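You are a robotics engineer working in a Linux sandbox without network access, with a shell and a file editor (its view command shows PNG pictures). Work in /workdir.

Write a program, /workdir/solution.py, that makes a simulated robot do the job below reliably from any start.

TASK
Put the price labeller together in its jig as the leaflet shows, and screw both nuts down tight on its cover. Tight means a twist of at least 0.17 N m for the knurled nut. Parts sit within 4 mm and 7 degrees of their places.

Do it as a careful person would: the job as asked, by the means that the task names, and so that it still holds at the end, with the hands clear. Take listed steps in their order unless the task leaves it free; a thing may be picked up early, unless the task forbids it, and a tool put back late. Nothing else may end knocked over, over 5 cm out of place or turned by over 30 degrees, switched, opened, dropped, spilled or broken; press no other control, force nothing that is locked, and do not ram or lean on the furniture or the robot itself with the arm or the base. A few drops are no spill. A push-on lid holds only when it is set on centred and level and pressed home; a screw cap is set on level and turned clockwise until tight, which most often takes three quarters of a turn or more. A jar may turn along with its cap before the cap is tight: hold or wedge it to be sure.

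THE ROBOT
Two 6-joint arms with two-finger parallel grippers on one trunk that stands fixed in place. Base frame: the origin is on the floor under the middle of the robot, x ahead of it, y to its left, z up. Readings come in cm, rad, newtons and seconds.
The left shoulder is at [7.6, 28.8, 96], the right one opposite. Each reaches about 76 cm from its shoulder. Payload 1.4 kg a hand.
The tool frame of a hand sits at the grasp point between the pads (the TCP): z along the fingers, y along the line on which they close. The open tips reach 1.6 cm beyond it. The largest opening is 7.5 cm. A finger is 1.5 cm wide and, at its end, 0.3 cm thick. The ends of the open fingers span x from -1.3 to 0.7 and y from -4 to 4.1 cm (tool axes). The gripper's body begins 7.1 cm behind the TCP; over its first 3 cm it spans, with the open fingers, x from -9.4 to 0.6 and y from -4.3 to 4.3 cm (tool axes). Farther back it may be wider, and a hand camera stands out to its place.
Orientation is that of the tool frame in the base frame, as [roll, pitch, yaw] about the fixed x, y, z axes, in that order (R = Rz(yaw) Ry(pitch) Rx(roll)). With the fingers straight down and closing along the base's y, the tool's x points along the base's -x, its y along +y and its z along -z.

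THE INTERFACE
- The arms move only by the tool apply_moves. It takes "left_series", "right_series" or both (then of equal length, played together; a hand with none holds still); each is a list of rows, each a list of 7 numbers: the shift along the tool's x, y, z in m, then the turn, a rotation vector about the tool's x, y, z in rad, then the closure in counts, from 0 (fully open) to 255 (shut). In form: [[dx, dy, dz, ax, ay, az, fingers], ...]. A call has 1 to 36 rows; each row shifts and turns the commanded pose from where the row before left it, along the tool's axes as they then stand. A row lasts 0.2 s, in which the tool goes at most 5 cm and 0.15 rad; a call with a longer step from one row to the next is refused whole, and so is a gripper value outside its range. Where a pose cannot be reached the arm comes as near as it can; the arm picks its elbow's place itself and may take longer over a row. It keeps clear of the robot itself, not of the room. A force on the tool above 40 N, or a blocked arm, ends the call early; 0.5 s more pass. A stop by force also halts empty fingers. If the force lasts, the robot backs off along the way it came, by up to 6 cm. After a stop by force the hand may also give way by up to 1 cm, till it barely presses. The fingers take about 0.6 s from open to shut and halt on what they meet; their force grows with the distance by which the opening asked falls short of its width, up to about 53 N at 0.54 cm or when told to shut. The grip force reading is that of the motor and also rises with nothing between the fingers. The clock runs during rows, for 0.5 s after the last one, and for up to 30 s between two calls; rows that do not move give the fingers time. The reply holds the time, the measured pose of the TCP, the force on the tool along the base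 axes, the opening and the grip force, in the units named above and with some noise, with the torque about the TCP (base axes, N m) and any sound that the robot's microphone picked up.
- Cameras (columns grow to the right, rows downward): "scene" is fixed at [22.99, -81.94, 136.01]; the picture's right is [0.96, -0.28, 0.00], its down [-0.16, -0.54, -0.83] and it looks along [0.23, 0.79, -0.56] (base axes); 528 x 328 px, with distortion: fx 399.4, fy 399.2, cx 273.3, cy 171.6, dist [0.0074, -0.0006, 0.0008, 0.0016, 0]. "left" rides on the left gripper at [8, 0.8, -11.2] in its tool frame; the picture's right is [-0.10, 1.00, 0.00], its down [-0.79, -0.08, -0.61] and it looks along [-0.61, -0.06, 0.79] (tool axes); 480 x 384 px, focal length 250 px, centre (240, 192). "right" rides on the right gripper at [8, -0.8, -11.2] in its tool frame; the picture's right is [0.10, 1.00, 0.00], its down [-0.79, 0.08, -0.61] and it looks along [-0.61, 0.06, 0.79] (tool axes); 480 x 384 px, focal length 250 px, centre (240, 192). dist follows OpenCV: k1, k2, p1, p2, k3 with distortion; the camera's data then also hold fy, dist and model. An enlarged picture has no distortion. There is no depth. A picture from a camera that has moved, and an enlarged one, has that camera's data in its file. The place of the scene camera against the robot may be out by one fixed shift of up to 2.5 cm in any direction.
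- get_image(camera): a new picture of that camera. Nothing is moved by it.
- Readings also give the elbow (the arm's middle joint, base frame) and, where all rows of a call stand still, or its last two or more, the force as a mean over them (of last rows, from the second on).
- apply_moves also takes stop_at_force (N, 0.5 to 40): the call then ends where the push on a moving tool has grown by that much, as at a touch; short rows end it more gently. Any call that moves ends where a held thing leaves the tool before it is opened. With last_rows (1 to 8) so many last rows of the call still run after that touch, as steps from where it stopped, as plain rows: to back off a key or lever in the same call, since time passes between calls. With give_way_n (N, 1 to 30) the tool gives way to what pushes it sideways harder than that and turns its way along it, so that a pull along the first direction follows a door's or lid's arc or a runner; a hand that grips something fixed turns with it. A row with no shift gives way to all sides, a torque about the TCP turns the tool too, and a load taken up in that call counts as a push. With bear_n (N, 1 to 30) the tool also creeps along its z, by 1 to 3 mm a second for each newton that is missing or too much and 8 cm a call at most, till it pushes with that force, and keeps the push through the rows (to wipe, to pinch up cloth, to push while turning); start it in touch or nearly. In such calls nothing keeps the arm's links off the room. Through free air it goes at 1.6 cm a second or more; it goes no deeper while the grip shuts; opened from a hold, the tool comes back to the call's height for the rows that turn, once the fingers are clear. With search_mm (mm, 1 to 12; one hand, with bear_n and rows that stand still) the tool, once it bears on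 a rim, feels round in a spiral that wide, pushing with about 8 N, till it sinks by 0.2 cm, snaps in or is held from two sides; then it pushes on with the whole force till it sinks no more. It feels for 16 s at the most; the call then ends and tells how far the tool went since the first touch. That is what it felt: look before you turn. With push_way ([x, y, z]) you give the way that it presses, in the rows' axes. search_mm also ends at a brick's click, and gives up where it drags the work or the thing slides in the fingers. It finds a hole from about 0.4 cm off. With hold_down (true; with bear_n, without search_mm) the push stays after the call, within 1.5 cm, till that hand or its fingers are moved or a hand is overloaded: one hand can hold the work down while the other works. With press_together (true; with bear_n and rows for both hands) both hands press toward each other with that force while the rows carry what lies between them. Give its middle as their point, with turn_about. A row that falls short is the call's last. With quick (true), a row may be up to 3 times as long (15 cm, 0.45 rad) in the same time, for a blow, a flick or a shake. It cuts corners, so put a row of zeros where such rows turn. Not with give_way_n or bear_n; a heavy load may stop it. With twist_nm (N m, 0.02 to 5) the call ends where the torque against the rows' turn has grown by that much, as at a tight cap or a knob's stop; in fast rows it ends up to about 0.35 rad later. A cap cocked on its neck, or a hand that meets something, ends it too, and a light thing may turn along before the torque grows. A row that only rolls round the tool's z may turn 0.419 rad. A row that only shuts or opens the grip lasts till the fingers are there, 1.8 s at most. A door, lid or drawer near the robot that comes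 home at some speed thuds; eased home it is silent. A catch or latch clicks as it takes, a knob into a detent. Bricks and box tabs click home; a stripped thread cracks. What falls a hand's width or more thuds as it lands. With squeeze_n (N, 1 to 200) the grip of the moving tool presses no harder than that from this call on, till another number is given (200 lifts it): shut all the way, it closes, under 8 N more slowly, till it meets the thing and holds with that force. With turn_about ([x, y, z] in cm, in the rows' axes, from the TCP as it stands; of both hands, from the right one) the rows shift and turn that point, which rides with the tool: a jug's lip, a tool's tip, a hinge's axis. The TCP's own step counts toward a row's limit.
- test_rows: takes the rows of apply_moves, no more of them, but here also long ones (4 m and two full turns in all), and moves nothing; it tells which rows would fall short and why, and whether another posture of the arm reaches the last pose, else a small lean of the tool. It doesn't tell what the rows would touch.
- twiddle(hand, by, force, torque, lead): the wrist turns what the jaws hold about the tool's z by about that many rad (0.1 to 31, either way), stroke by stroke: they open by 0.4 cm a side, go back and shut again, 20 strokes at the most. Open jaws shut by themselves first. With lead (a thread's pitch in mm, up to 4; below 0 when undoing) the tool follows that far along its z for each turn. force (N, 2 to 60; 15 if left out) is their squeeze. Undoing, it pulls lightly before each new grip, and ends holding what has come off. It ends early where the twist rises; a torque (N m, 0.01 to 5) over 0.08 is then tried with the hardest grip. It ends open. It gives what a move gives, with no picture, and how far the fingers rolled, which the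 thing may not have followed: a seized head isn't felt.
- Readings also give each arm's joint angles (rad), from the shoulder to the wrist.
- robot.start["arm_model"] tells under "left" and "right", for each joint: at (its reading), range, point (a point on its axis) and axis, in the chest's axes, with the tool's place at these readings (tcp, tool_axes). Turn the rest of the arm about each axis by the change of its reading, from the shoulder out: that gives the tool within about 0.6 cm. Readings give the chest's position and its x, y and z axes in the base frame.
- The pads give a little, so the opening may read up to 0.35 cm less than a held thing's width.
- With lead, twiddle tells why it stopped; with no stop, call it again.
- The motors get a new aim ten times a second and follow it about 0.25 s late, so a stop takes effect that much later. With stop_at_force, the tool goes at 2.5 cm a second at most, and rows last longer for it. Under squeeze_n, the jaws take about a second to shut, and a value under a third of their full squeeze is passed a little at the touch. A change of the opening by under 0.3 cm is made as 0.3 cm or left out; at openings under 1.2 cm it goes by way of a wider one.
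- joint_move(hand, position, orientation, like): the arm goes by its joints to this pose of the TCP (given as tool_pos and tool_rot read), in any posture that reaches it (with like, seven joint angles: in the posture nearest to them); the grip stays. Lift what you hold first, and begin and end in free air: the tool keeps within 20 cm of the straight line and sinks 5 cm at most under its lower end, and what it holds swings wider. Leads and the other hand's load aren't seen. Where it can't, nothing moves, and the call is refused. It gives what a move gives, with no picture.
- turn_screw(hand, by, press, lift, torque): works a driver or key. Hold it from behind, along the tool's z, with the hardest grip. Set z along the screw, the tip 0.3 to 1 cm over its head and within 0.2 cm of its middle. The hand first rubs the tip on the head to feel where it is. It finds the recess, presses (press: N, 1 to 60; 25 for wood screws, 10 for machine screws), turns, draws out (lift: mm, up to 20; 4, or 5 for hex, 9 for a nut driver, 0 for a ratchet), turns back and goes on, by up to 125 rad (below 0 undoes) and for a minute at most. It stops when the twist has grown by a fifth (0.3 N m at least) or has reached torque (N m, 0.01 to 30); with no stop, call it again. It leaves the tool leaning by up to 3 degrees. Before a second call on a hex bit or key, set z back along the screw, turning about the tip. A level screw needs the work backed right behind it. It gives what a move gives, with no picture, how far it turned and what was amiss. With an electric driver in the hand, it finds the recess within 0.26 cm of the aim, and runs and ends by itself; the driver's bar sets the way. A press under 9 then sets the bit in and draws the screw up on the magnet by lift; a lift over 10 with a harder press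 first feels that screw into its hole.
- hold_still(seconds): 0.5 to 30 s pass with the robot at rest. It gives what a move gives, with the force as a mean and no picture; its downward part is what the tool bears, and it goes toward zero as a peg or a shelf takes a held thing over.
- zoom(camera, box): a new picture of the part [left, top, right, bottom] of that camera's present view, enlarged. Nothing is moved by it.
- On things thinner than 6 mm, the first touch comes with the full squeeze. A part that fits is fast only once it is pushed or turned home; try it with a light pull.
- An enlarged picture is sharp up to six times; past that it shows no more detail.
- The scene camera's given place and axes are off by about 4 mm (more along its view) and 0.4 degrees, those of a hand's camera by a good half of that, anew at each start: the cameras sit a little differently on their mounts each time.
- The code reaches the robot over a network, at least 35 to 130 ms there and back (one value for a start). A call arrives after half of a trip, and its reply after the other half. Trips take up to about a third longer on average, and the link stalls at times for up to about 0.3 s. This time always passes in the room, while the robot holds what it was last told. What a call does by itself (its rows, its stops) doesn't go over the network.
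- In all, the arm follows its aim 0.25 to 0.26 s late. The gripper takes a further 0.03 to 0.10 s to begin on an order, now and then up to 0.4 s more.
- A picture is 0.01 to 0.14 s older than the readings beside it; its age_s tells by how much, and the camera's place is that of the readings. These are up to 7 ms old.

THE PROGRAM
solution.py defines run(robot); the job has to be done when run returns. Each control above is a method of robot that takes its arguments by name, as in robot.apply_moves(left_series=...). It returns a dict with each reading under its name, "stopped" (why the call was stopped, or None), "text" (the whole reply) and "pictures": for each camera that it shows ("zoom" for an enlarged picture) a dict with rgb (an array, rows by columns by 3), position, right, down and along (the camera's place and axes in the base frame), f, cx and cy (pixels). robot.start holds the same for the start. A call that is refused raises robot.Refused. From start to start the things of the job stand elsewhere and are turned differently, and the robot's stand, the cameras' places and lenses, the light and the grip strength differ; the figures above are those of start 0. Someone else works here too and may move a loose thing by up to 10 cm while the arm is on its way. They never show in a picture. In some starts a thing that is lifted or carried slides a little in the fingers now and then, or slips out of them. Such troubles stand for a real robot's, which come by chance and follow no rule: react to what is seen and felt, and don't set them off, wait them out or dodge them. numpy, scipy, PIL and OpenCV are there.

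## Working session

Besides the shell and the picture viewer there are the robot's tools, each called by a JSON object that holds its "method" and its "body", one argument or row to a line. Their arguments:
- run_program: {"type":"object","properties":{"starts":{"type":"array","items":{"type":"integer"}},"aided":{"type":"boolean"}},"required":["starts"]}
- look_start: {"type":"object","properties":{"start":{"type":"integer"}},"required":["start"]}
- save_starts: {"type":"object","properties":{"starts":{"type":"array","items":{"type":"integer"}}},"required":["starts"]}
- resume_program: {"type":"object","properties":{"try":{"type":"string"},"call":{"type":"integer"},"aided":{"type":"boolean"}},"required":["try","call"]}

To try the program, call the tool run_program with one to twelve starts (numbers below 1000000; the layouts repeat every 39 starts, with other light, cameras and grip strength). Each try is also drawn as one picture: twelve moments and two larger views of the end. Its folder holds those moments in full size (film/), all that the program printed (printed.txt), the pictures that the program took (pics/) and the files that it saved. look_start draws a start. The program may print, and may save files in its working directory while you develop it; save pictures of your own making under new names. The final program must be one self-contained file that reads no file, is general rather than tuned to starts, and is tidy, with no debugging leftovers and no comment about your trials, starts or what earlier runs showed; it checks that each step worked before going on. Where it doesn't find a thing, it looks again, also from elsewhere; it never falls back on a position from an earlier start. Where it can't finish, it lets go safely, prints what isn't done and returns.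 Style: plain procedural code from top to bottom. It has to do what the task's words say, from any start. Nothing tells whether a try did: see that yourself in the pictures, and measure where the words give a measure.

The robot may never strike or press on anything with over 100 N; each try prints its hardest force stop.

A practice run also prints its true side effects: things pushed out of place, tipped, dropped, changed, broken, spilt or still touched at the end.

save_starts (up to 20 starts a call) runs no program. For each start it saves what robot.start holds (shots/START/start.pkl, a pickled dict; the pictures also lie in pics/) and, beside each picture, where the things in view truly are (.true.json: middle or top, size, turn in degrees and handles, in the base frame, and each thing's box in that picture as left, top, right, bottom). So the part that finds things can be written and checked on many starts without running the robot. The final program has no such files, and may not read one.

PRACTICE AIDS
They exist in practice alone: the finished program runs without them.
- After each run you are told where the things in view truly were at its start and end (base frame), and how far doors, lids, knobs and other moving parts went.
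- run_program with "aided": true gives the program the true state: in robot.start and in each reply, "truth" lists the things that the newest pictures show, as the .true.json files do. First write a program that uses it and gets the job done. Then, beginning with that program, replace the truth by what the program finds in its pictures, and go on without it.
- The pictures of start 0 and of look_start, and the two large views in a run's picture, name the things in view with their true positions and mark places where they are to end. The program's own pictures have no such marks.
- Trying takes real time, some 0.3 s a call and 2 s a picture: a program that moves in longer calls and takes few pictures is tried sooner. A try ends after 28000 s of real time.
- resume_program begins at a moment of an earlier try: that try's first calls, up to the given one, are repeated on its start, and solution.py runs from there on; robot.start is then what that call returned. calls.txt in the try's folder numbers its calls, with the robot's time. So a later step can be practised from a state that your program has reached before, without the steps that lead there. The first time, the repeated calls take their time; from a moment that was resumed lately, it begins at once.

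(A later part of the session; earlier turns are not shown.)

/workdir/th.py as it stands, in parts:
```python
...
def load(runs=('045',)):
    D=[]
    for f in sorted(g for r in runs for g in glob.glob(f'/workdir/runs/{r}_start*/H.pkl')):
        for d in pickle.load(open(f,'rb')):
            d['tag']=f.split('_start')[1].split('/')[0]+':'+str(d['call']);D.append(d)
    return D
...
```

{"method": "run_program", "body": {
  "starts": [183,184,185,186,187,188,189,190,191,192,193,194]
}}

```text
start 183: the program ran to its end; ended at 1784 s after 860 calls; force stops 0; side effects: none; picture: runs/054_start183/film.png
truly, at the start (base frame, cm): label roll middle [36.0, 22.3, 75.9], turned 100.0 degrees; feed wheel middle [46.8, 25.9, 75.8], turned 84.0 degrees; ink roller middle [40.8, 9.9, 75.0], turned 149.0 degrees; print head middle [50.0, 35.5, 75.9], turned -90.0 degrees; return spring middle [30.8, 34.3, 74.6], turned -129.0 degrees; squeeze lever middle [35.4, 42.4, 75.0], turned 2.0 degrees; labeller cover middle [46.6, -32.7, 76.1], turned -5.0 degrees; knurled nut middle [36.1, -1.0, 74.6], turned -101.0 degrees; knurled nut middle [54.2, -19.2, 75.1], turned -123.0 degrees; labeller jig middle [51.0, 1.0, 75.2], turned -90.0 degrees; labeller case middle [51.2, 1.1, 77.3], turned -90.0 degrees; labeller parts board middle [48.5, 31.0, 75.2], turned -90.0 degrees; cover board middle [46.9, -29.4, 74.8], turned -95.0 degrees
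truly, at the end (base frame, cm): feed wheel middle [48.4, 6.2, 76.7], turned 65.0 degrees; ink roller middle [48.4, 10.2, 76.7], turned 149.0 degrees; print head middle [52.4, 8.6, 76.8], turned -90.0 degrees; squeeze lever middle [47.5, -3.8, 76.7], turned -89.0 degrees; labeller cover middle [51.2, 1.1, 78.4], turned -90.0 degrees; knurled nut middle [54.5, 11.6, 79.0], turned -92.0 degrees; knurled nut middle [52.6, -9.2, 79.0], turned -165.0 degrees; labeller parts board middle [48.5, 31.0, 75.2], turned -90.0 degrees; cover board middle [46.9, -29.4, 74.8], turned -95.0 degrees; bleach ticket middle [53.6, 62.2, 77.1], turned -90.0 degrees; cistern block box middle [61.0, -48.5, 78.1], turned -86.0 degrees; toilet cleaner ticket middle [58.4, 62.2, 77.1], turned -90.0 degrees
truly, parts that move: yellow display tray left inner wall turns from 90 (shut) to 0 (open) degrees: 0 at the start, 0 to 0 on the way, 0 at the end; yellow display tray left back ear turns from 90 (shut) to 0 (open) degrees: 0 at the start, 0 to 0 on the way, 0 at the end; yellow display tray left wall top turns from 90 (shut) to 0 (open) degrees: 0 at the start, 0 to 0 on the way, 0 at the end; yellow display tray left front ear turns from 90 (shut) to 0 (open) degrees: 0 at the start, 0 to 0 on the way, 0 at the end
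The labeller is put together and both nuts are tight.

start 184: the program ran to its end; ended at 1795 s after 866 calls; force stops 0; side effects: none; picture: runs/054_start184/film.png
truly, at the start (base frame, cm): label roll middle [41.8, 35.5, 75.9], turned 178.0 degrees; feed wheel middle [43.0, 5.2, 75.0], turned -157.0 degrees; print head middle [55.0, 29.8, 75.9], turned -68.0 degrees; return spring middle [50.1, 20.9, 75.4], turned 97.0 degrees; squeeze lever middle [42.5, 19.2, 75.7], turned 52.0 degrees; labeller cover middle [49.0, -40.0, 76.1], turned -78.0 degrees; knurled nut middle [40.8, 0.1, 74.6], turned 70.0 degrees; knurled nut middle [63.2, -31.5, 75.4], turned 20.0 degrees; labeller case middle [56.2, -3.9, 77.3], turned -90.0 degrees; labeller jig middle [56.0, -4.0, 75.2], turned -90.0 degrees; labeller parts board middle [56.0, 29.5, 75.2], turned -90.0 degrees
truly, at the end (base frame, cm): feed wheel middle [53.4, 1.3, 76.7], turned -144.0 degrees; ink roller middle [53.4, 5.3, 76.7], turned 165.0 degrees; print head middle [57.4, 3.7, 76.8], turned -90.0 degrees; return spring middle [57.6, -9.6, 77.3], turned 90.0 degrees; squeeze lever middle [52.4, -8.8, 76.7], turned -90.0 degrees; labeller cover middle [56.2, -4.0, 78.4], turned -90.0 degrees; knurled nut middle [59.6, 6.6, 79.0], turned 75.0 degrees; knurled nut middle [57.6, -14.2, 79.0], turned 33.0 degrees; cover board middle [49.2, -37.8, 74.8], turned -92.0 degrees; labeller parts board middle [56.0, 29.5, 75.2], turned -90.0 degrees
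truly, parts that move: yellow display tray left inner wall turns from 90 (shut) to 0 (open) degrees: 0 at the start, 0 to 0 on the way, 0 at the end; yellow display tray left outer wall turns from 90 (shut) to 0 (open) degrees: 0 at the start, 0 to 0 on the way, 0 at the end; yellow display tray left back ear turns from 90 (shut) to 0 (open) degrees: 0 at the start, 0 to 0 on the way, 0 at the end; yellow display tray left wall top turns from 90 (shut) to 0 (open) degrees: 0 at the start, 0 to 0 on the way, 0 at the end; yellow display tray left front ear turns from 90 (shut) to 0 (open) degrees: 0 at the start, 0 to 0 on the way, 0 at the end
The labeller is put together and both nuts are tight.

start 185: the program ran to its end; ended at 1988 s after 963 calls; force stops 0; side effects: none; picture: runs/054_start185/film.png
truly, at the start (base frame, cm): label roll middle [37.4, 15.6, 75.1], turned 169.0 degrees; feed wheel middle [40.4, 42.1, 75.4], turned 1.0 degrees; ink roller middle [50.5, 17.8, 75.0], turned 130.0 degrees; print head middle [45.4, 27.2, 75.9], turned -59.0 degrees; return spring middle [34.7, -0.1, 74.6], turned 66.0 degrees; squeeze lever middle [36.3, 31.9, 75.8], turned 178.0 degrees; labeller cover middle [47.0, -30.6, 76.1], turned 6.0 degrees; knurled nut middle [39.9, -41.6, 74.6], turned -24.0 degrees; knurled nut middle [40.5, -18.8, 75.4], turned -53.0 degrees; cover board middle [46.7, -27.3, 74.8], turned -84.0 degrees; labeller parts board middle [48.5, 31.0, 75.2], turned -90.0 degrees; bleach ticket middle [53.6, 62.2, 77.1], turned -90.0 degrees; labeller jig middle [51.0, 1.0, 75.2], turned -90.0 degrees; labeller case middle [51.2, 1.1, 77.3], turned -90.0 degrees; toilet cleaner ticket middle [58.4, 62.2, 77.1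], turned -90.0 degrees; bathroom cleaner ticket middle [53.6, 71.8, 77.1], turned -90.0 degrees
truly, at the end (base frame, cm): ink roller middle [48.4, 10.4, 76.7], turned 134.0 degrees; print head middle [52.4, 8.8, 76.8], turned -90.0 degrees; squeeze lever middle [47.4, -3.7, 76.7], turned -90.0 degrees; labeller cover middle [51.2, 1.0, 78.4], turned -90.0 degrees; knurled nut middle [52.5, -9.2, 79.0], turned 12.0 degrees; knurled nut middle [54.7, 11.6, 79.0], turned -26.0 degrees; labeller parts board middle [48.5, 31.0, 75.2], turned -90.0 degrees; cover board middle [46.7, -27.3, 74.8], turned -84.0 degrees; bleach ticket middle [53.6, 62.2, 77.1], turned -90.0 degrees; cistern block box middle [61.0, -48.5, 78.1], turned -86.0 degrees; toilet cleaner ticket middle [58.4, 62.2, 77.1], turned -90.0 degrees
truly, parts that move: yellow display tray left inner wall turns from 90 (shut) to 0 (open) degrees: 0 at the start, 0 to 0 on the way, 0 at the end; yellow display tray left back ear turns from 90 (shut) to 0 (open) degrees: 0 at the start, 0 to 0 on the way, 0 at the end; yellow display tray left wall top turns from 90 (shut) to 0 (open) degrees: 0 at the start, 0 to 0 on the way, 0 at the end; yellow display tray left front ear turns from 90 (shut) to 0 (open) degrees: 0 at the start, 0 to 0 on the way, 0 at the end; yellow display tray left outer wall turns from 90 (shut) to 0 (open) degrees: 0 at the start, 0 to 0 on the way, 0 at the end; yellow display tray front wall turns from 90 (shut) to 0 (open) degrees: 0 at the start, 0 to 0 on the way, 0 at the end
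The labeller is put together and both nuts are tight.

start 186: the program ran to its end; ended at 1662 s after 779 calls; force stops 0; side effects: none; picture: runs/054_start186/film.png
truly, at the start (base frame, cm): label roll middle [65.7, 30.5, 75.5], turned 126.0 degrees; feed wheel middle [68.7, 16.4, 75.0], turned -105.0 degrees; ink roller middle [30.5, -7.9, 75.0], turned 99.0 degrees; print head middle [47.0, 26.0, 75.9], turned -177.0 degrees; return spring middle [31.2, 1.0, 74.6], turned -8.0 degrees; squeeze lever middle [34.1, 30.3, 75.8], turned 60.0 degrees; labeller cover middle [46.9, -39.3, 76.1], turned 11.0 degrees; knurled nut middle [32.3, -13.3, 74.6], turned -46.0 degrees; knurled nut middle [39.6, -3.1, 74.6], turned -42.0 degrees; labeller jig middle [51.0, -9.0, 75.2], turned -90.0 degrees; labeller parts board middle [48.5, 21.0, 75.2], turned -90.0 degrees; labeller case middle [51.2, -8.9, 77.3], turned -90.0 degrees; cover board middle [46.9, -40.2, 74.8], turned -84.0 degrees
truly, at the end (base frame, cm): label roll middle [52.6, -7.3, 76.8], turned 96.0 degrees; feed wheel middle [48.3, -3.8, 76.7], turned -74.0 degrees; print head middle [52.3, -1.4, 76.8], turned -90.0 degrees; squeeze lever middle [47.5, -13.8, 76.7], turned -89.0 degrees; labeller cover middle [51.1, -9.1, 78.4], turned -90.0 degrees; knurled nut middle [52.6, -19.2, 79.0], turned -69.0 degrees; knurled nut middle [54.5, 1.6, 79.0], turned -40.0 degrees; cover board middle [46.9, -40.2, 74.8], turned -84.0 degrees; bleach ticket middle [53.6, 52.2, 77.1], turned -90.0 degrees; labeller parts board middle [48.5, 21.0, 75.2], turned -90.0 degrees; toilet cleaner ticket middle [58.4, 52.2, 77.1], turned -90.0 degrees; ticket board middle [56.0,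 57.0, 75.0], turned -90.0 degrees; floor cleaner ticket middle [58.4, 61.8, 77.1], turned -90.0 degrees
truly, parts that move: yellow display tray left inner wall turns from 90 (shut) to 0 (open) degrees: 0 at the start, 0 to 0 on the way, 0 at the end; yellow display tray left outer wall turns from 90 (shut) to 0 (open) degrees: 0 at the start, 0 to 0 on the way, 0 at the end; yellow display tray left back ear turns from 90 (shut) to 0 (open) degrees: 0 at the start, 0 to 0 on the way, 0 at the end; yellow display tray left wall top turns from 90 (shut) to 0 (open) degrees: 0 at the start, 0 to 0 on the way, 0 at the end; yellow display tray left front ear turns from 90 (shut) to 0 (open) degrees: 0 at the start, 0 to 0 on the way, 0 at the end
The labeller is put together and both nuts are tight.

start 187: the program ran to its end; ended at 1758 s after 842 calls; force stops 0; side effects: none; picture: runs/054_start187/film.png
truly, at the start (base frame, cm): label roll middle [32.1, 23.2, 75.9], turned 107.0 degrees; feed wheel middle [73.1, 17.3, 75.0], turned 91.0 degrees; ink roller middle [24.5, -21.0, 75.0], turned 139.0 degrees; print head middle [44.0, 19.7, 75.9], turned -42.0 degrees; return spring middle [38.1, 5.2, 75.1], turned 80.0 degrees; squeeze lever middle [31.1, -3.8, 75.0], turned -109.0 degrees; labeller cover middle [39.3, -47.7, 76.1], turned -166.0 degrees; knurled nut middle [34.7, -16.2, 74.6], turned -41.0 degrees; knurled nut middle [34.7, -28.5, 74.6], turned -37.0 degrees; bleach ticket middle [48.6, 47.2, 77.1], turned -90.0 degrees; toilet cleaner ticket middle [53.4, 47.2, 77.1], turned -90.0 degrees; labeller parts board middle [41.2, 16.8, 75.2], turned -82.0 degrees; bathroom cleaner ticket middle [48.6, 56.8, 77.1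], turned -90.0 degrees; ticket board middle [51.0, 52.0, 75.0], turned -90.0 degrees; labeller jig middle [46.0, -14.0, 75.2], turned -90.0 degrees; labeller case middle [46.2, -13.9, 77.3], turned -90.0 degrees
truly, at the end (base frame, cm): feed wheel middle [43.4, -8.7, 76.7], turned 102.0 degrees; print head middle [47.4, -6.2, 76.8], turned -90.0 degrees; return spring middle [47.6, -19.3, 77.3], turned 90.0 degrees; squeeze lever middle [42.5, -18.7, 76.7], turned -90.0 degrees; labeller cover middle [46.2, -13.8, 78.4], turned -90.0 degrees; knurled nut middle [49.5, -3.3, 79.0], turned -48.0 degrees; knurled nut middle [47.6, -24.1, 79.0], turned -31.0 degrees; cover board middle [43.5, -44.0, 74.8], turned -90.0 degrees; bleach ticket middle [48.6, 47.2, 77.1], turned -90.0 degrees; bathroom cleaner ticket middle [48.6, 56.8, 77.1], turned -90.0 degrees; toilet cleaner ticket middle [53.4, 47.2, 77.1], turned -90.0 degrees; ticket board middle [51.0, 52.0, 75.0], turned -90.0 degrees; floor cleaner ticket middle [53.4, 56.8, 77.1], turned -90.0 degrees; labeller parts board middle [41.2, 16.8, 75.2], turned -82.0 degrees; small floor cleaner bottle middle [61.6, 49.0, 82.9], turned -100.0 degrees; small toilet cleaner bottle middle [61.6, 40.1, 82.9], turned 78.0 degrees
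truly, parts that move: yellow display tray left inner wall turns from 90 (shut) to 0 (open) degrees: 0 at the start, 0 to 0 on the way, 0 at the end; yellow display tray left wall top turns from 90 (shut) to 0 (open) degrees: 0 at the start, 0 to 0 on the way, 0 at the end; yellow display tray left front ear turns from 90 (shut) to 0 (open) degrees: 0 at the start, 0 to 0 on the way, 0 at the end; yellow display tray left outer wall turns from 90 (shut) to 0 (open) degrees: 0 at the start, 0 to 0 on the way, 0 at the end; yellow display tray left back ear turns from 90 (shut) to 0 (open) degrees: 0 at the start, 0 to 0 on the way, 0 at the end
The labeller is put together and both nuts are tight.

start 188: the program ran to its end; ended at 1934 s after 945 calls; force stops 0; side effects: none; picture: runs/054_start188/film.png
truly, at the start (base frame, cm): label roll middle [48.6, 24.0, 75.9], turned 176.0 degrees; feed wheel middle [25.6, 21.6, 75.0], turned -53.0 degrees; ink roller middle [66.8, 30.1, 75.0], turned -147.0 degrees; print head middle [45.0, 30.5, 75.9], turned -90.0 degrees; return spring middle [30.6, 41.3, 74.6], turned 6.0 degrees; squeeze lever middle [36.4, 16.8, 75.8], turned -152.0 degrees; labeller cover middle [40.9, -39.4, 76.1], turned -77.0 degrees; knurled nut middle [33.1, -11.1, 74.6], turned -25.0 degrees; knurled nut middle [28.4, -5.7, 74.6], turned -139.0 degrees; labeller parts board middle [43.5, 26.0, 75.2], turned -90.0 degrees; labeller case middle [46.2, -3.9, 77.3], turned -90.0 degrees; labeller jig middle [46.0, -4.0, 75.2], turned -90.0 degrees; cover board middle [43.8, -37.3, 74.8], turned -88.0 degrees; small toilet cleaner bottle middle [61.6, 50.1, 82.9], turned 78.0 degrees; bleach ticket middle [48.6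, 57.2, 77.1], turned -90.0 degrees; labeller leaflet middle [72.7, -1.9, 87.3], turned -97.0 degrees
truly, at the end (base frame, cm): label roll middle [47.6, -2.4, 76.8], turned 157.0 degrees; ink roller middle [43.3, 5.3, 76.7], turned 176.0 degrees; squeeze lever middle [42.4, -8.8, 76.7], turned -90.0 degrees; labeller cover middle [46.1, -4.0, 78.4], turned -90.0 degrees; knurled nut middle [47.5, -14.3, 79.0], turned -54.0 degrees; knurled nut middle [49.5, 6.5, 79.0], turned -109.0 degrees; cover board middle [43.8, -37.3, 74.8], turned -88.0 degrees; bleach ticket middle [48.6, 57.2, 77.1], turned -90.0 degrees; labeller parts board middle [43.5, 26.0, 75.2], turned -90.0 degrees; toilet cleaner ticket middle [53.4, 57.2, 77.1], turned -90.0 degrees; bathroom cleaner ticket middle [48.6, 66.8, 77.1], turned -90.0 degrees; ticket board middle [51.0, 62.0, 75.0], turned -90.0 degrees; cistern block box middle [56.0, -53.5, 78.1], turned -86.0 degrees; small toilet cleaner bottle middle [61.6, 50.1, 82.9], turned 78.0 degrees; floor cleaner ticket middle [53.4, 66.8, 77.1], turned -90.0 degrees; small floor cleaner bottle middle [61.6, 59.0, 82.9], turned -100.0 degrees
truly, parts that move: yellow display tray left front ear turns from 90 (shut) to 0 (open) degrees: 0 at the start, 0 to 0 on the way, 0 at the end; yellow display tray left inner wall turns from 90 (shut) to 0 (open) degrees: 0 at the start, 0 to 0 on the way, 0 at the end; yellow display tray left wall top turns from 90 (shut) to 0 (open) degrees: 0 at the start, 0 to 0 on the way, 0 at the end; yellow display tray left outer wall turns from 90 (shut) to 0 (open) degrees: 0 at the start, 0 to 0 on the way, 0 at the end; yellow display tray left back ear turns from 90 (shut) to 0 (open) degrees: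 0 at the start, 0 to 0 on the way, 0 at the end
The labeller is put together and both nuts are tight.

start 189: the program ran to its end; ended at 1726 s after 804 calls; force stops 0; side effects: none; picture: runs/054_start189/film.png
truly, at the start (base frame, cm): label roll middle [64.3, 37.9, 75.1], turned -65.0 degrees; feed wheel middle [27.7, 10.9, 75.0], turned 47.0 degrees; ink roller middle [31.3, 6.3, 75.0], turned 102.0 degrees; print head middle [46.3, 35.0, 75.9], turned -85.0 degrees; return spring middle [27.5, 23.2, 74.6], turned 104.0 degrees; squeeze lever middle [27.2, 43.0, 75.6], turned 53.0 degrees; labeller cover middle [40.2, -27.5, 76.1], turned -15.0 degrees; knurled nut middle [34.0, 13.7, 74.6], turned 114.0 degrees; knurled nut middle [30.4, -3.0, 74.6], turned -4.0 degrees; labeller case middle [46.2, 6.1, 77.3], turned -90.0 degrees; labeller parts board middle [43.4, 38.1, 75.2], turned -90.0 degrees; labeller jig middle [46.0, 6.0, 75.2], turned -90.0 degrees; cover board middle [41.1, -24.4, 74.8], turned -105.0 degrees; labeller leaflet middle [71.3, 8.6, 87.3], turned -89.0 degrees
truly, at the end (base frame, cm): label roll middle [47.5, 7.7, 76.8], turned -105.0 degrees; squeeze lever middle [42.4, 1.2, 76.7], turned -89.0 degrees; labeller cover middle [46.1, 6.0, 78.4], turned -90.0 degrees; knurled nut middle [49.5, 16.6, 79.0], turned 117.0 degrees; knurled nut middle [47.6, -4.2, 79.0], turned -27.0 degrees; labeller parts board middle [43.4, 38.1, 75.2], turned -90.0 degrees; cover board middle [41.1, -24.4, 74.8], turned -105.0 degrees; cistern block box middle [56.0, -43.5, 78.1], turned -86.0 degrees; yellow display tray left front ear middle [51.1, -58.9, 74.1], turned to 0.0 degrees (shut 90.0, open 0.0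)
truly, parts that move: yellow display tray left inner wall turns from 90 (shut) to 0 (open) degrees: 0 at the start, 0 to 0 on the way, 0 at the end; yellow display tray left front ear turns from 90 (shut) to 0 (open) degrees: 0 at the start, 0 to 0 on the way, 0 at the end; yellow display tray left wall top turns from 90 (shut) to 0 (open) degrees: 0 at the start, 0 to 0 on the way, 0 at the end; yellow display tray left outer wall turns from 90 (shut) to 0 (open) degrees: 0 at the start, 0 to 0 on the way, 0 at the end
The labeller is put together and both nuts are tight.

start 190: the program ran to its end; ended at 1714 s after 812 calls; force stops 0; side effects: none; picture: runs/054_start190/film.png
truly, at the start (base frame, cm): label roll middle [64.1, 14.6, 75.1], turned -98.0 degrees; feed wheel middle [45.6, 6.1, 75.8], turned 81.0 degrees; ink roller middle [28.6, 6.8, 75.8], turned -45.0 degrees; print head middle [38.8, 13.3, 75.9], turned -30.0 degrees; return spring middle [31.0, 25.1, 75.4], turned 102.0 degrees; squeeze lever middle [21.6, 22.8, 75.6], turned -70.0 degrees; labeller cover middle [35.6, -44.0, 76.1], turned 155.0 degrees; knurled nut middle [22.8, -17.0, 74.6], turned 57.0 degrees; knurled nut middle [51.6, -7.4, 74.6], turned 74.0 degrees; labeller parts board middle [37.5, 15.3, 75.2], turned -89.0 degrees; labeller case middle [41.2, -13.9, 77.3], turned -90.0 degrees; labeller jig middle [41.0, -14.0, 75.2], turned -90.0 degrees; small toilet cleaner bottle middle [56.6, 40.1, 82.9], turned 78.0 degrees; bleach ticket middle [43.6, 47.2, 77.1], turned -90.0 degrees; cover board middle [37.6, -43.5, 74.8], turned -89.0 degrees; toilet cleaner ticket middle [48.4, 47.2, 77.1], turned -90.0 degrees
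truly, at the end (base frame, cm): label roll middle [42.6, -12.2, 76.8], turned -110.0 degrees; feed wheel middle [38.4, -8.7, 76.7], turned 93.0 degrees; print head middle [42.3, -6.2, 76.8], turned -90.0 degrees; squeeze lever middle [37.4, -18.7, 76.7], turned -90.0 degrees; labeller cover middle [41.2, -13.8, 78.4], turned -89.0 degrees; knurled nut middle [42.6, -24.2, 79.0], turned -16.0 degrees; knurled nut middle [44.6, -3.3, 79.0], turned 81.0 degrees; cover board middle [37.6, -43.5, 74.8], turned -89.0 degrees; bleach ticket middle [43.6, 47.2, 77.1], turned -90.0 degrees; bathroom cleaner ticket middle [43.6, 56.8, 77.1], turned -90.0 degrees; toilet cleaner ticket middle [48.4, 47.2, 77.1], turned -90.0 degrees; ticket board middle [46.0, 52.0, 75.0], turned -90.0 degrees; floor cleaner ticket middle [48.4, 56.8, 77.1], turned -90.0 degrees; small floor cleaner bottle middle [56.6, 49.0, 82.9], turned -100.0 degrees; small toilet cleaner bottle middle [56.6, 40.1, 82.9], turned 78.0 degrees; small bathroom cleaner bottle middle [56.6, 57.8, 82.9], turned 96.0 degrees
truly, parts that move: yellow display tray left inner wall turns from 90 (shut) to 0 (open) degrees: 0 at the start, 0 to 0 on the way, 0 at the end; yellow display tray left back ear turns from 90 (shut) to 0 (open) degrees: 0 at the start, 0 to 0 on the way, 0 at the end; yellow display tray left wall top turns from 90 (shut) to 0 (open) degrees: 0 at the start, 0 to 0 on the way, 0 at the end; yellow display tray left front ear turns from 90 (shut) to 0 (open) degrees: 0 at the start, 0 to 0 on the way, 0 at the end
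The labeller is put together and both nuts are tight.

start 191: the program ran to its end; ended at 1980 s after 950 calls; force stops 0; side effects: none; picture: runs/054_start191/film.png
truly, at the start (base frame, cm): label roll middle [69.8, 22.6, 75.7], turned -30.0 degrees; feed wheel middle [33.1, 16.9, 75.0], turned -113.0 degrees; ink roller middle [40.6, -6.5, 75.0], turned 19.0 degrees; print head middle [54.7, 23.9, 75.9], turned -19.0 degrees; return spring middle [40.3, 8.3, 74.6], turned 3.0 degrees; squeeze lever middle [35.1, 27.0, 75.0], turned -101.0 degrees; labeller cover middle [51.9, -44.0, 76.1], turned -1.0 degrees; knurled nut middle [50.5, -26.5, 74.6], turned 19.0 degrees; knurled nut middle [38.0, -32.3, 75.4], turned 107.0 degrees; labeller parts board middle [53.5, 21.0, 75.2], turned -90.0 degrees; cover board middle [52.0, -40.7, 74.8], turned -91.0 degrees; labeller jig middle [56.0, -9.0, 75.2], turned -90.0 degrees; labeller case middle [56.2, -8.9, 77.3], turned -90.0 degrees
truly, at the end (base frame, cm): label roll middle [57.5, -7.4, 76.8], turned -61.0 degrees; ink roller middle [53.3, 0.2, 76.7], turned 20.0 degrees; print head middle [57.3, -1.4, 76.8], turned -90.0 degrees; return spring middle [57.6, -14.5, 77.3], turned 90.0 degrees; squeeze lever middle [52.4, -13.8, 76.7], turned -90.0 degrees; labeller cover middle [56.2, -9.1, 78.4], turned -89.0 degrees; knurled nut middle [59.5, 1.5, 79.0], turned 33.0 degrees; knurled nut middle [57.6, -19.3, 79.0], turned 111.0 degrees; cover board middle [52.0, -40.7, 74.8], turned -91.0 degrees; bleach ticket middle [58.6, 52.2, 77.1], turned -90.0 degrees; labeller parts board middle [53.5, 21.0, 75.2], turned -90.0 degrees
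truly, parts that move: yellow display tray left inner wall turns from 90 (shut) to 0 (open) degrees: 0 at the start, 0 to 0 on the way, 0 at the end; yellow display tray left front ear turns from 90 (shut) to 0 (open) degrees: 0 at the start, 0 to 0 on the way, 0 at the end; yellow display tray left outer wall turns from 90 (shut) to 0 (open) degrees: 0 at the start, 0 to 0 on the way, 0 at the end; yellow display tray left back ear turns from 90 (shut) to 0 (open) degrees: 0 at the start, 0 to 0 on the way, 0 at the end; yellow display tray left wall top turns from 90 (shut) to 0 (open) degrees: 0 at the start, 0 to 0 on the way, 0 at the end
The labeller is put together and both nuts are tight.

start 192: the program ran to its end; ended at 1901 s after 924 calls; force stops 0; side effects: none; picture: runs/054_start192/film.png
truly, at the start (base frame, cm): label roll middle [28.2, 15.3, 75.1], turned -173.0 degrees; feed wheel middle [33.1, 26.8, 75.8], turned 70.0 degrees; ink roller middle [39.1, 23.5, 75.8], turned -152.0 degrees; print head middle [35.3, 34.3, 75.9], turned -116.0 degrees; return spring middle [19.6, 13.9, 74.6], turned 127.0 degrees; squeeze lever middle [22.7, 41.1, 75.7], turned -19.0 degrees; labeller cover middle [40.4, -28.5, 76.1], turned 10.0 degrees; knurled nut middle [27.6, -2.8, 74.6], turned -173.0 degrees; knurled nut middle [52.3, -10.8, 74.6], turned -21.0 degrees; labeller parts board middle [37.4, 33.8, 75.2], turned -99.0 degrees; labeller case middle [41.2, 6.1, 77.3], turned -90.0 degrees; labeller jig middle [41.0, 6.0, 75.2], turned -90.0 degrees; cover board middle [34.2, -24.6, 74.8], turned -84.0 degrees; labeller leaflet middle [69.7, 9.2, 87.3], turned -80.0 degrees
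truly, at the end (base frame, cm): squeeze lever middle [37.5, 1.2, 76.7], turned -90.0 degrees; labeller cover middle [41.2, 6.0, 78.4], turned -90.0 degrees; knurled nut middle [44.5, 16.6, 79.0], turned -144.0 degrees; knurled nut middle [42.6, -4.2, 79.0], turned -4.0 degrees; labeller parts board middle [37.4, 33.8, 75.2], turned -99.0 degrees; cover board middle [34.2, -24.6, 74.8], turned -84.0 degrees; cistern block box middle [51.0, -43.5, 78.1], turned -86.0 degrees; yellow display tray left front ear middle [46.1, -58.9, 74.1], turned to 0.0 degrees (shut 90.0, open 0.0); bleach ticket middle [43.6, 67.2, 77.1], turned -90.0 degrees; small toilet cleaner bottle middle [56.6, 60.1, 82.9], turned 78.0 degrees; toilet cleaner ticket middle [48.4, 67.2, 77.1], turned -90.0 degrees; yellow display tray left inner wall middle [55.5, -53.1, 74.1], turned to 0.0 degrees (shut 90.0, open 0.0); cistern block box middle [60.0, -43.0, 78.1], turned -96.0 degrees; yellow display tray left wall top middle [55.5, -56.0, 74.1], turned to 0.0 degrees (shut 90.0, open 0.0); yellow display tray left outer wall middle [55.5, -59.0, 74.1], turned to 0.0 degrees (shut 90.0, open 0.0); ticket board middle [46.0, 72.0, 75.0], turned -90.0 degrees
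truly, parts that move: yellow display tray left front ear turns from 90 (shut) to 0 (open) degrees: 0 at the start, 0 to 0 on the way, 0 at the end; yellow display tray left inner wall turns from 90 (shut) to 0 (open) degrees: 0 at the start, 0 to 0 on the way, 0 at the end; yellow display tray left wall top turns from 90 (shut) to 0 (open) degrees: 0 at the start, 0 to 0 on the way, 0 at the end; yellow display tray left outer wall turns from 90 (shut) to 0 (open) degrees: 0 at the start, 0 to 0 on the way, 0 at the end
The labeller is put together and both nuts are tight.

start 193: the program ran to its end; ended at 1790 s after 851 calls; force stops 0; side effects: none; picture: runs/054_start193/film.png
truly, at the start (base frame, cm): label roll middle [50.5, 32.2, 75.6], turned 163.0 degrees; feed wheel middle [70.3, 12.8, 75.0], turned -3.0 degrees; ink roller middle [28.1, -7.4, 75.0], turned 122.0 degrees; print head middle [37.1, 20.1, 75.9], turned 129.0 degrees; return spring middle [26.6, 4.5, 74.6], turned -86.0 degrees; squeeze lever middle [24.5, 18.1, 75.8], turned -115.0 degrees; labeller cover middle [36.7, -43.2, 76.1], turned -1.0 degrees; knurled nut middle [21.3, -18.5, 74.6], turned 109.0 degrees; knurled nut middle [31.1, -23.5, 74.6], turned -83.0 degrees; cover board middle [36.8, -39.9, 74.8], turned -91.0 degrees; labeller case middle [41.2, -8.9, 77.3], turned -90.0 degrees; labeller jig middle [41.0, -9.0, 75.2], turned -90.0 degrees; labeller parts board middle [36.5, 21.9, 75.2], turned -97.0 degrees; labeller leaflet middle [66.1, -12.4, 87.3], turned -92.0 degrees; cistern block box middle [51.0, -58.5, 78.1], turned -86.0 degrees
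truly, at the end (base frame, cm): label roll middle [42.7, -7.2, 76.8], turned 38.0 degrees; feed wheel middle [38.5, -3.6, 76.7], turned 42.0 degrees; squeeze lever middle [37.5, -13.7, 76.7], turned -89.0 degrees; labeller cover middle [41.3, -8.8, 78.4], turned -90.0 degrees; knurled nut middle [44.7, 1.7, 79.0], turned 168.0 degrees; knurled nut middle [42.5, -19.1, 79.0], turned -89.0 degrees; cover board middle [36.8, -39.9, 74.8], turned -91.0 degrees; labeller parts board middle [36.5, 21.9, 75.2], turned -97.0 degrees; small toilet cleaner bottle middle [56.6, 45.1, 82.9], turned 78.0 degrees; cistern block box middle [51.0, -58.5, 78.1], turned -86.0 degrees; cistern block box middle [60.0, -58.0, 78.1], turned -96.0 degrees; delivery tray middle [60.5, 54.0, 75.1], turned -90.0 degrees
truly, parts that move: yellow display tray left outer wall turns from 90 (shut) to 0 (open) degrees: 0 at the start, 0 to 0 on the way, 0 at the end; yellow display tray left inner wall turns from 90 (shut) to 0 (open) degrees: 0 at the start, 0 to 0 on the way, 0 at the end; yellow display tray left wall top turns from 90 (shut) to 0 (open) degrees: 0 at the start, 0 to 0 on the way, 0 at the end; yellow display tray left front ear turns from 90 (shut) to 0 (open) degrees: 0 at the start, 0 to 0 on the way, 0 at the end
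The labeller is put together and both nuts are tight.

start 194: the program ran to its end; ended at 1963 s after 927 calls; force stops 0; side effects: none; picture: runs/054_start194/film.png
truly, at the start (base frame, cm): label roll middle [49.3, 35.5, 75.1], turned 139.0 degrees; feed wheel middle [29.6, 19.0, 75.0], turned -116.0 degrees; ink roller middle [39.7, -0.6, 75.0], turned 6.0 degrees; print head middle [50.0, 25.5, 75.9], turned -90.0 degrees; return spring middle [54.3, 18.5, 75.4], turned 158.0 degrees; squeeze lever middle [35.6, 25.3, 75.8], turned -177.0 degrees; labeller cover middle [48.3, -41.2, 76.1], turned -1.0 degrees; knurled nut middle [37.8, -10.2, 74.6], turned -169.0 degrees; knurled nut middle [42.9, -29.1, 75.4], turned -161.0 degrees; labeller jig middle [51.0, -9.0, 75.2], turned -90.0 degrees; labeller case middle [51.2, -8.9, 77.3], turned -90.0 degrees; labeller parts board middle [48.5, 21.0, 75.2], turned -90.0 degrees; cover board middle [48.4, -37.9, 74.8], turned -91.0 degrees
truly, at the end (base frame, cm): ink roller middle [48.3, 0.3, 76.7], turned 23.0 degrees; print head middle [52.4, -1.3, 76.8], turned -90.0 degrees; return spring middle [52.6, -14.4, 77.3], turned -90.0 degrees; squeeze lever middle [47.3, -13.7, 76.7], turned -91.0 degrees; labeller cover middle [51.2, -9.0, 78.4], turned -89.0 degrees; knurled nut middle [54.5, 1.7, 79.0], turned -176.0 degrees; knurled nut middle [52.6, -19.1, 79.0], turned 162.0 degrees; cover board middle [48.4, -37.9, 74.8], turned -91.0 degrees; bleach ticket middle [53.6, 52.2, 77.1], turned -90.0 degrees; labeller parts board middle [48.5, 21.0, 75.2], turned -90.0 degrees; toilet cleaner ticket middle [58.4, 52.2, 77.1], turned -90.0 degrees
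truly, parts that move: yellow display tray left inner wall turns from 90 (shut) to 0 (open) degrees: 0 at the start, 0 to 0 on the way, 0 at the end; yellow display tray left outer wall turns from 90 (shut) to 0 (open) degrees: 0 at the start, 0 to 0 on the way, 0 at the end; yellow display tray left front ear turns from 90 (shut) to 0 (open) degrees: 0 at the start, 0 to 0 on the way, 0 at the end; yellow display tray left back ear turns from 90 (shut) to 0 (open) degrees: 0 at the start, 0 to 0 on the way, 0 at the end; yellow display tray left wall top turns from 90 (shut) to 0 (open) degrees: 0 at the start, 0 to 0 on the way, 0 at the end
The labeller is put together and both nuts are tight.
```

```bash
cd /workdir; for s in 183 184 185 186 187 188 189 190 191 192 193 194; do d=runs/054_start$s; echo $s pics $(ls $d/pics | grep -c png) jm $(grep joint_move $d/calls.txt | awk '{print $1"@"$2}' | tr '\n' ' '); done; ls runs/054_start183 runs/054_start183/film; ls runs/054_start183/pics | head -8; ls runs/054_start183/pics | tail -4; cut -d' ' -f4- runs/054_start*/calls.txt | sort | uniq -c | sort -nr | head; cat runs/054_start183/pics/$(ls runs/054_start183/pics | grep json | sed -n 40p) | head -c 600
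```

```text
183 pics 234 jm 1@0.8 3@4.4 330@599.0
184 pics 243 jm 1@0.8 3@4.5
185 pics 272 jm 1@0.8 3@3.6 918@1901.4
186 pics 233 jm 1@0.8 3@4.8
187 pics 242 jm 1@0.8 3@3.6
188 pics 278 jm 1@0.8 3@3.9
189 pics 235 jm 1@0.8 3@4.0
190 pics 241 jm 1@0.8 3@4.8
191 pics 290 jm 1@0.8 3@4.8
192 pics 266 jm 1@0.8 3@4.0
193 pics 235 jm 1@0.8 3@5.0 150@254.0
194 pics 253 jm 1@0.8 3@4.7 277@491.4
runs/054_start183:
calls.txt
film
film.png
pics
printed.txt
solution.py

runs/054_start183/film:
00_0s.png
01_55s.png
02_108s.png
03_162s.png
04_255s.png
05_404s.png
06_623s.png
07_820s.png
08_1011s.png
09_1182s.png
10_1459s.png
11_1784s.png
000_left.json
000_left.png
000_right.json
000_right.png
000_scene.json
000_scene.png
007_left.json
007_left.png
922_zoom.json
922_zoom.png
923_zoom.json
923_zoom.png
   7509 apply_moves
   2950 zoom
     36 get_image
     28 joint_move
{"position": [50.96, 29.74, 98.38], "right": [-0.2889, 0.9571, 0.0235], "down": [0.3249, 0.0749, 0.9428], "along": [0.9006, 0.2799, -0.3325], "f": 249.8, "cx": 240.0, "cy": 192.0, "age_s": 0.031}
```

View /workdir/runs/054_start192/film.png

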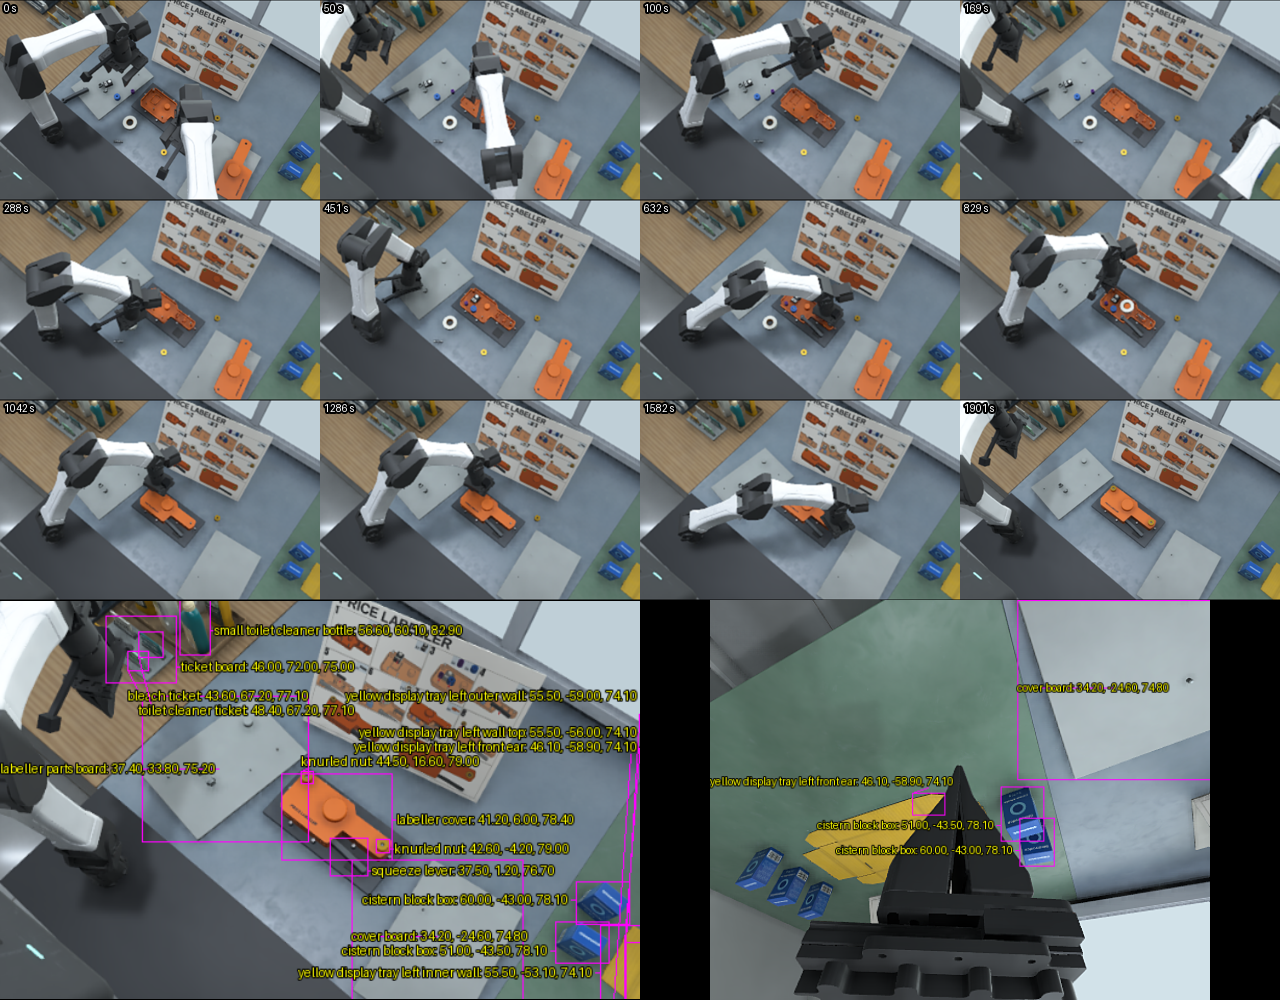

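```bash
cd /workdir; cat > t76.py <<'E'
import sys,glob,cv2,json,numpy as np,os
run=sys.argv[1];ims=[]
for d in sorted(glob.glob(f'runs/{run}_start*')):
    fs=sorted(glob.glob(d+'/pics/*_zoom.png'),key=lambda f:int(os.path.basename(f).split('_')[0]))
    good=[]
    for f in fs:
        im=cv2.imread(f).astype(float)+4;b,g,r=np.moveaxis(np.log(im),2,0)
        pur=((b-g>.4)&(r-g>.1)).astype(np.uint8);org=((r-g>.4)&(b-g<-.3)).mean()
        n,_,st,_=cv2.connectedComponentsWithStats(pur)
        j=json.load(open(f[:-3]+'json'))
        if n>1 and st[1:,4].max()>200 and org>.1 and j['f']<600 and j['along'][2]<-.72 and j['position'][2]>89: good.append(f)
    for f in good[-int(sys.argv[2]):][:1]:
        im=cv2.resize(cv2.imread(f),(400,320));im=cv2.convertScaleAbs(im,alpha=120/max(60,np.median(im.max(2))))
        cv2.putText(im,d[-3:]+':'+os.path.basename(f)[:3],(3,16),0,.55,(0,255,255),2);ims.append(im)
ims+=[ims[0]*0]*(-len(ims)%4)
cv2.imwrite('/tmp/a.png',np.vstack([np.hstack(ims[i:i+4]) for i in range(0,len(ims),4)]))
E
python t76.py 054 2; for p in 183:330 185:918 193:150 194:277; do s=${p%:*}; c=${p#*:}; sed -n "$((c-5)),$((c+3))p" runs/054_start$s/calls.txt | tr '\n' ';'; echo; done
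```

```text
325 590.0 s zoom;326 591.8 s apply_moves;327 593.6 s apply_moves;328 595.9 s apply_moves;329 598.2 s apply_moves;330 599.0 s joint_move;331 600.0 s apply_moves;332 602.6 s apply_moves;333 604.6 s apply_moves;
913 1893.3 s zoom;914 1896.8 s apply_moves;915 1896.9 s zoom;916 1897.0 s zoom;917 1900.5 s apply_moves;918 1901.4 s joint_move;919 1904.8 s apply_moves;920 1905.0 s zoom;921 1905.1 s zoom;
145 245.2 s apply_moves;146 245.3 s zoom;147 247.5 s apply_moves;148 247.6 s zoom;149 253.2 s apply_moves;150 254.0 s joint_move;151 258.6 s apply_moves;152 258.7 s zoom;153 263.2 s apply_moves;
272 484.7 s apply_moves;273 485.7 s apply_moves;274 487.0 s apply_moves;275 489.2 s apply_moves;276 490.6 s apply_moves;277 491.4 s joint_move;278 493.5 s apply_moves;279 493.6 s zoom;280 497.1 s apply_moves;
```

View /tmp/a.png

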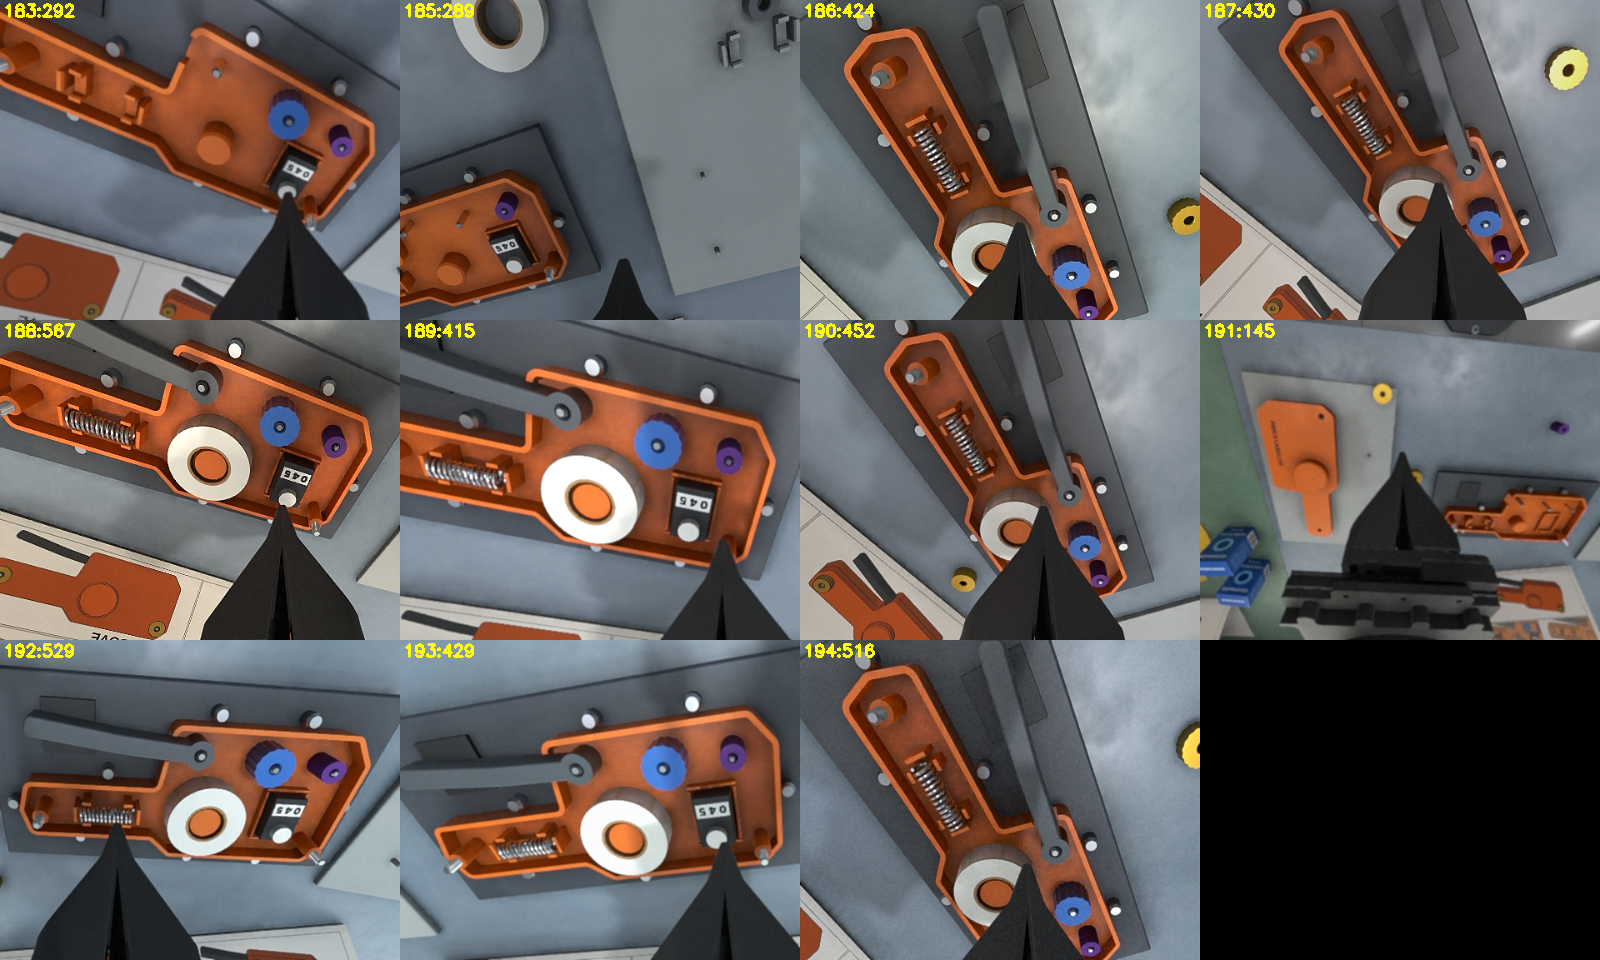

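```bash
cd /workdir; cat > t77.py <<'E'
import sys,glob,cv2,json,numpy as np,os
def num(f): return int(os.path.basename(f).split('_')[0])
def tile(d,f):
    im=cv2.resize(cv2.imread(f),(320,256));im=cv2.convertScaleAbs(im,alpha=120/max(60,np.median(im.max(2))))
    cv2.putText(im,d[-3:]+':'+str(num(f)),(3,16),0,.55,(0,255,255),2);return im
rows=[]
for s in (183,184,185,191):
    d=f'runs/054_start{s}';fs=sorted(glob.glob(d+'/pics/*_zoom.png'),key=num);good=[]
    for f in fs:
        im=cv2.imread(f).astype(float)+4;b,g,r=np.moveaxis(np.log(im),2,0)
        pur=((b-g>.4)&(r-g>.0)).astype(np.uint8);org=((r-g>.4)&(b-g<-.3)).mean()
        n,_,st,_=cv2.connectedComponentsWithStats(pur);j=json.load(open(f[:-3]+'json'))
        if n>1 and st[1:,4].max()>150 and org>.05 and j['f']<700 and j['position'][2]>86: good.append(f)
    rows.append(np.hstack([tile(d,f) for f in good[-9::2]]))
cv2.imwrite('/tmp/a.png',np.vstack(rows))
rows=[]
for s,c in ((183,330),(185,918),(193,150),(194,277)):
    d=f'runs/054_start{s}';fs=sorted(glob.glob(d+'/pics/*_zoom.png'),key=num)
    calls=[int(l.split()[0]) for l in open(d+'/calls.txt') if 'zoom' in l]
    print(len(calls),len(fs));k=int(np.searchsorted(calls,c))
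    rows.append(np.hstack([tile(d,f) for f in fs[k-2:k+3]]))
cv2.imwrite('/tmp/b.png',np.vstack(rows))
E
python t77.py
```

```text
228 228
266 266
229 229
247 247
```

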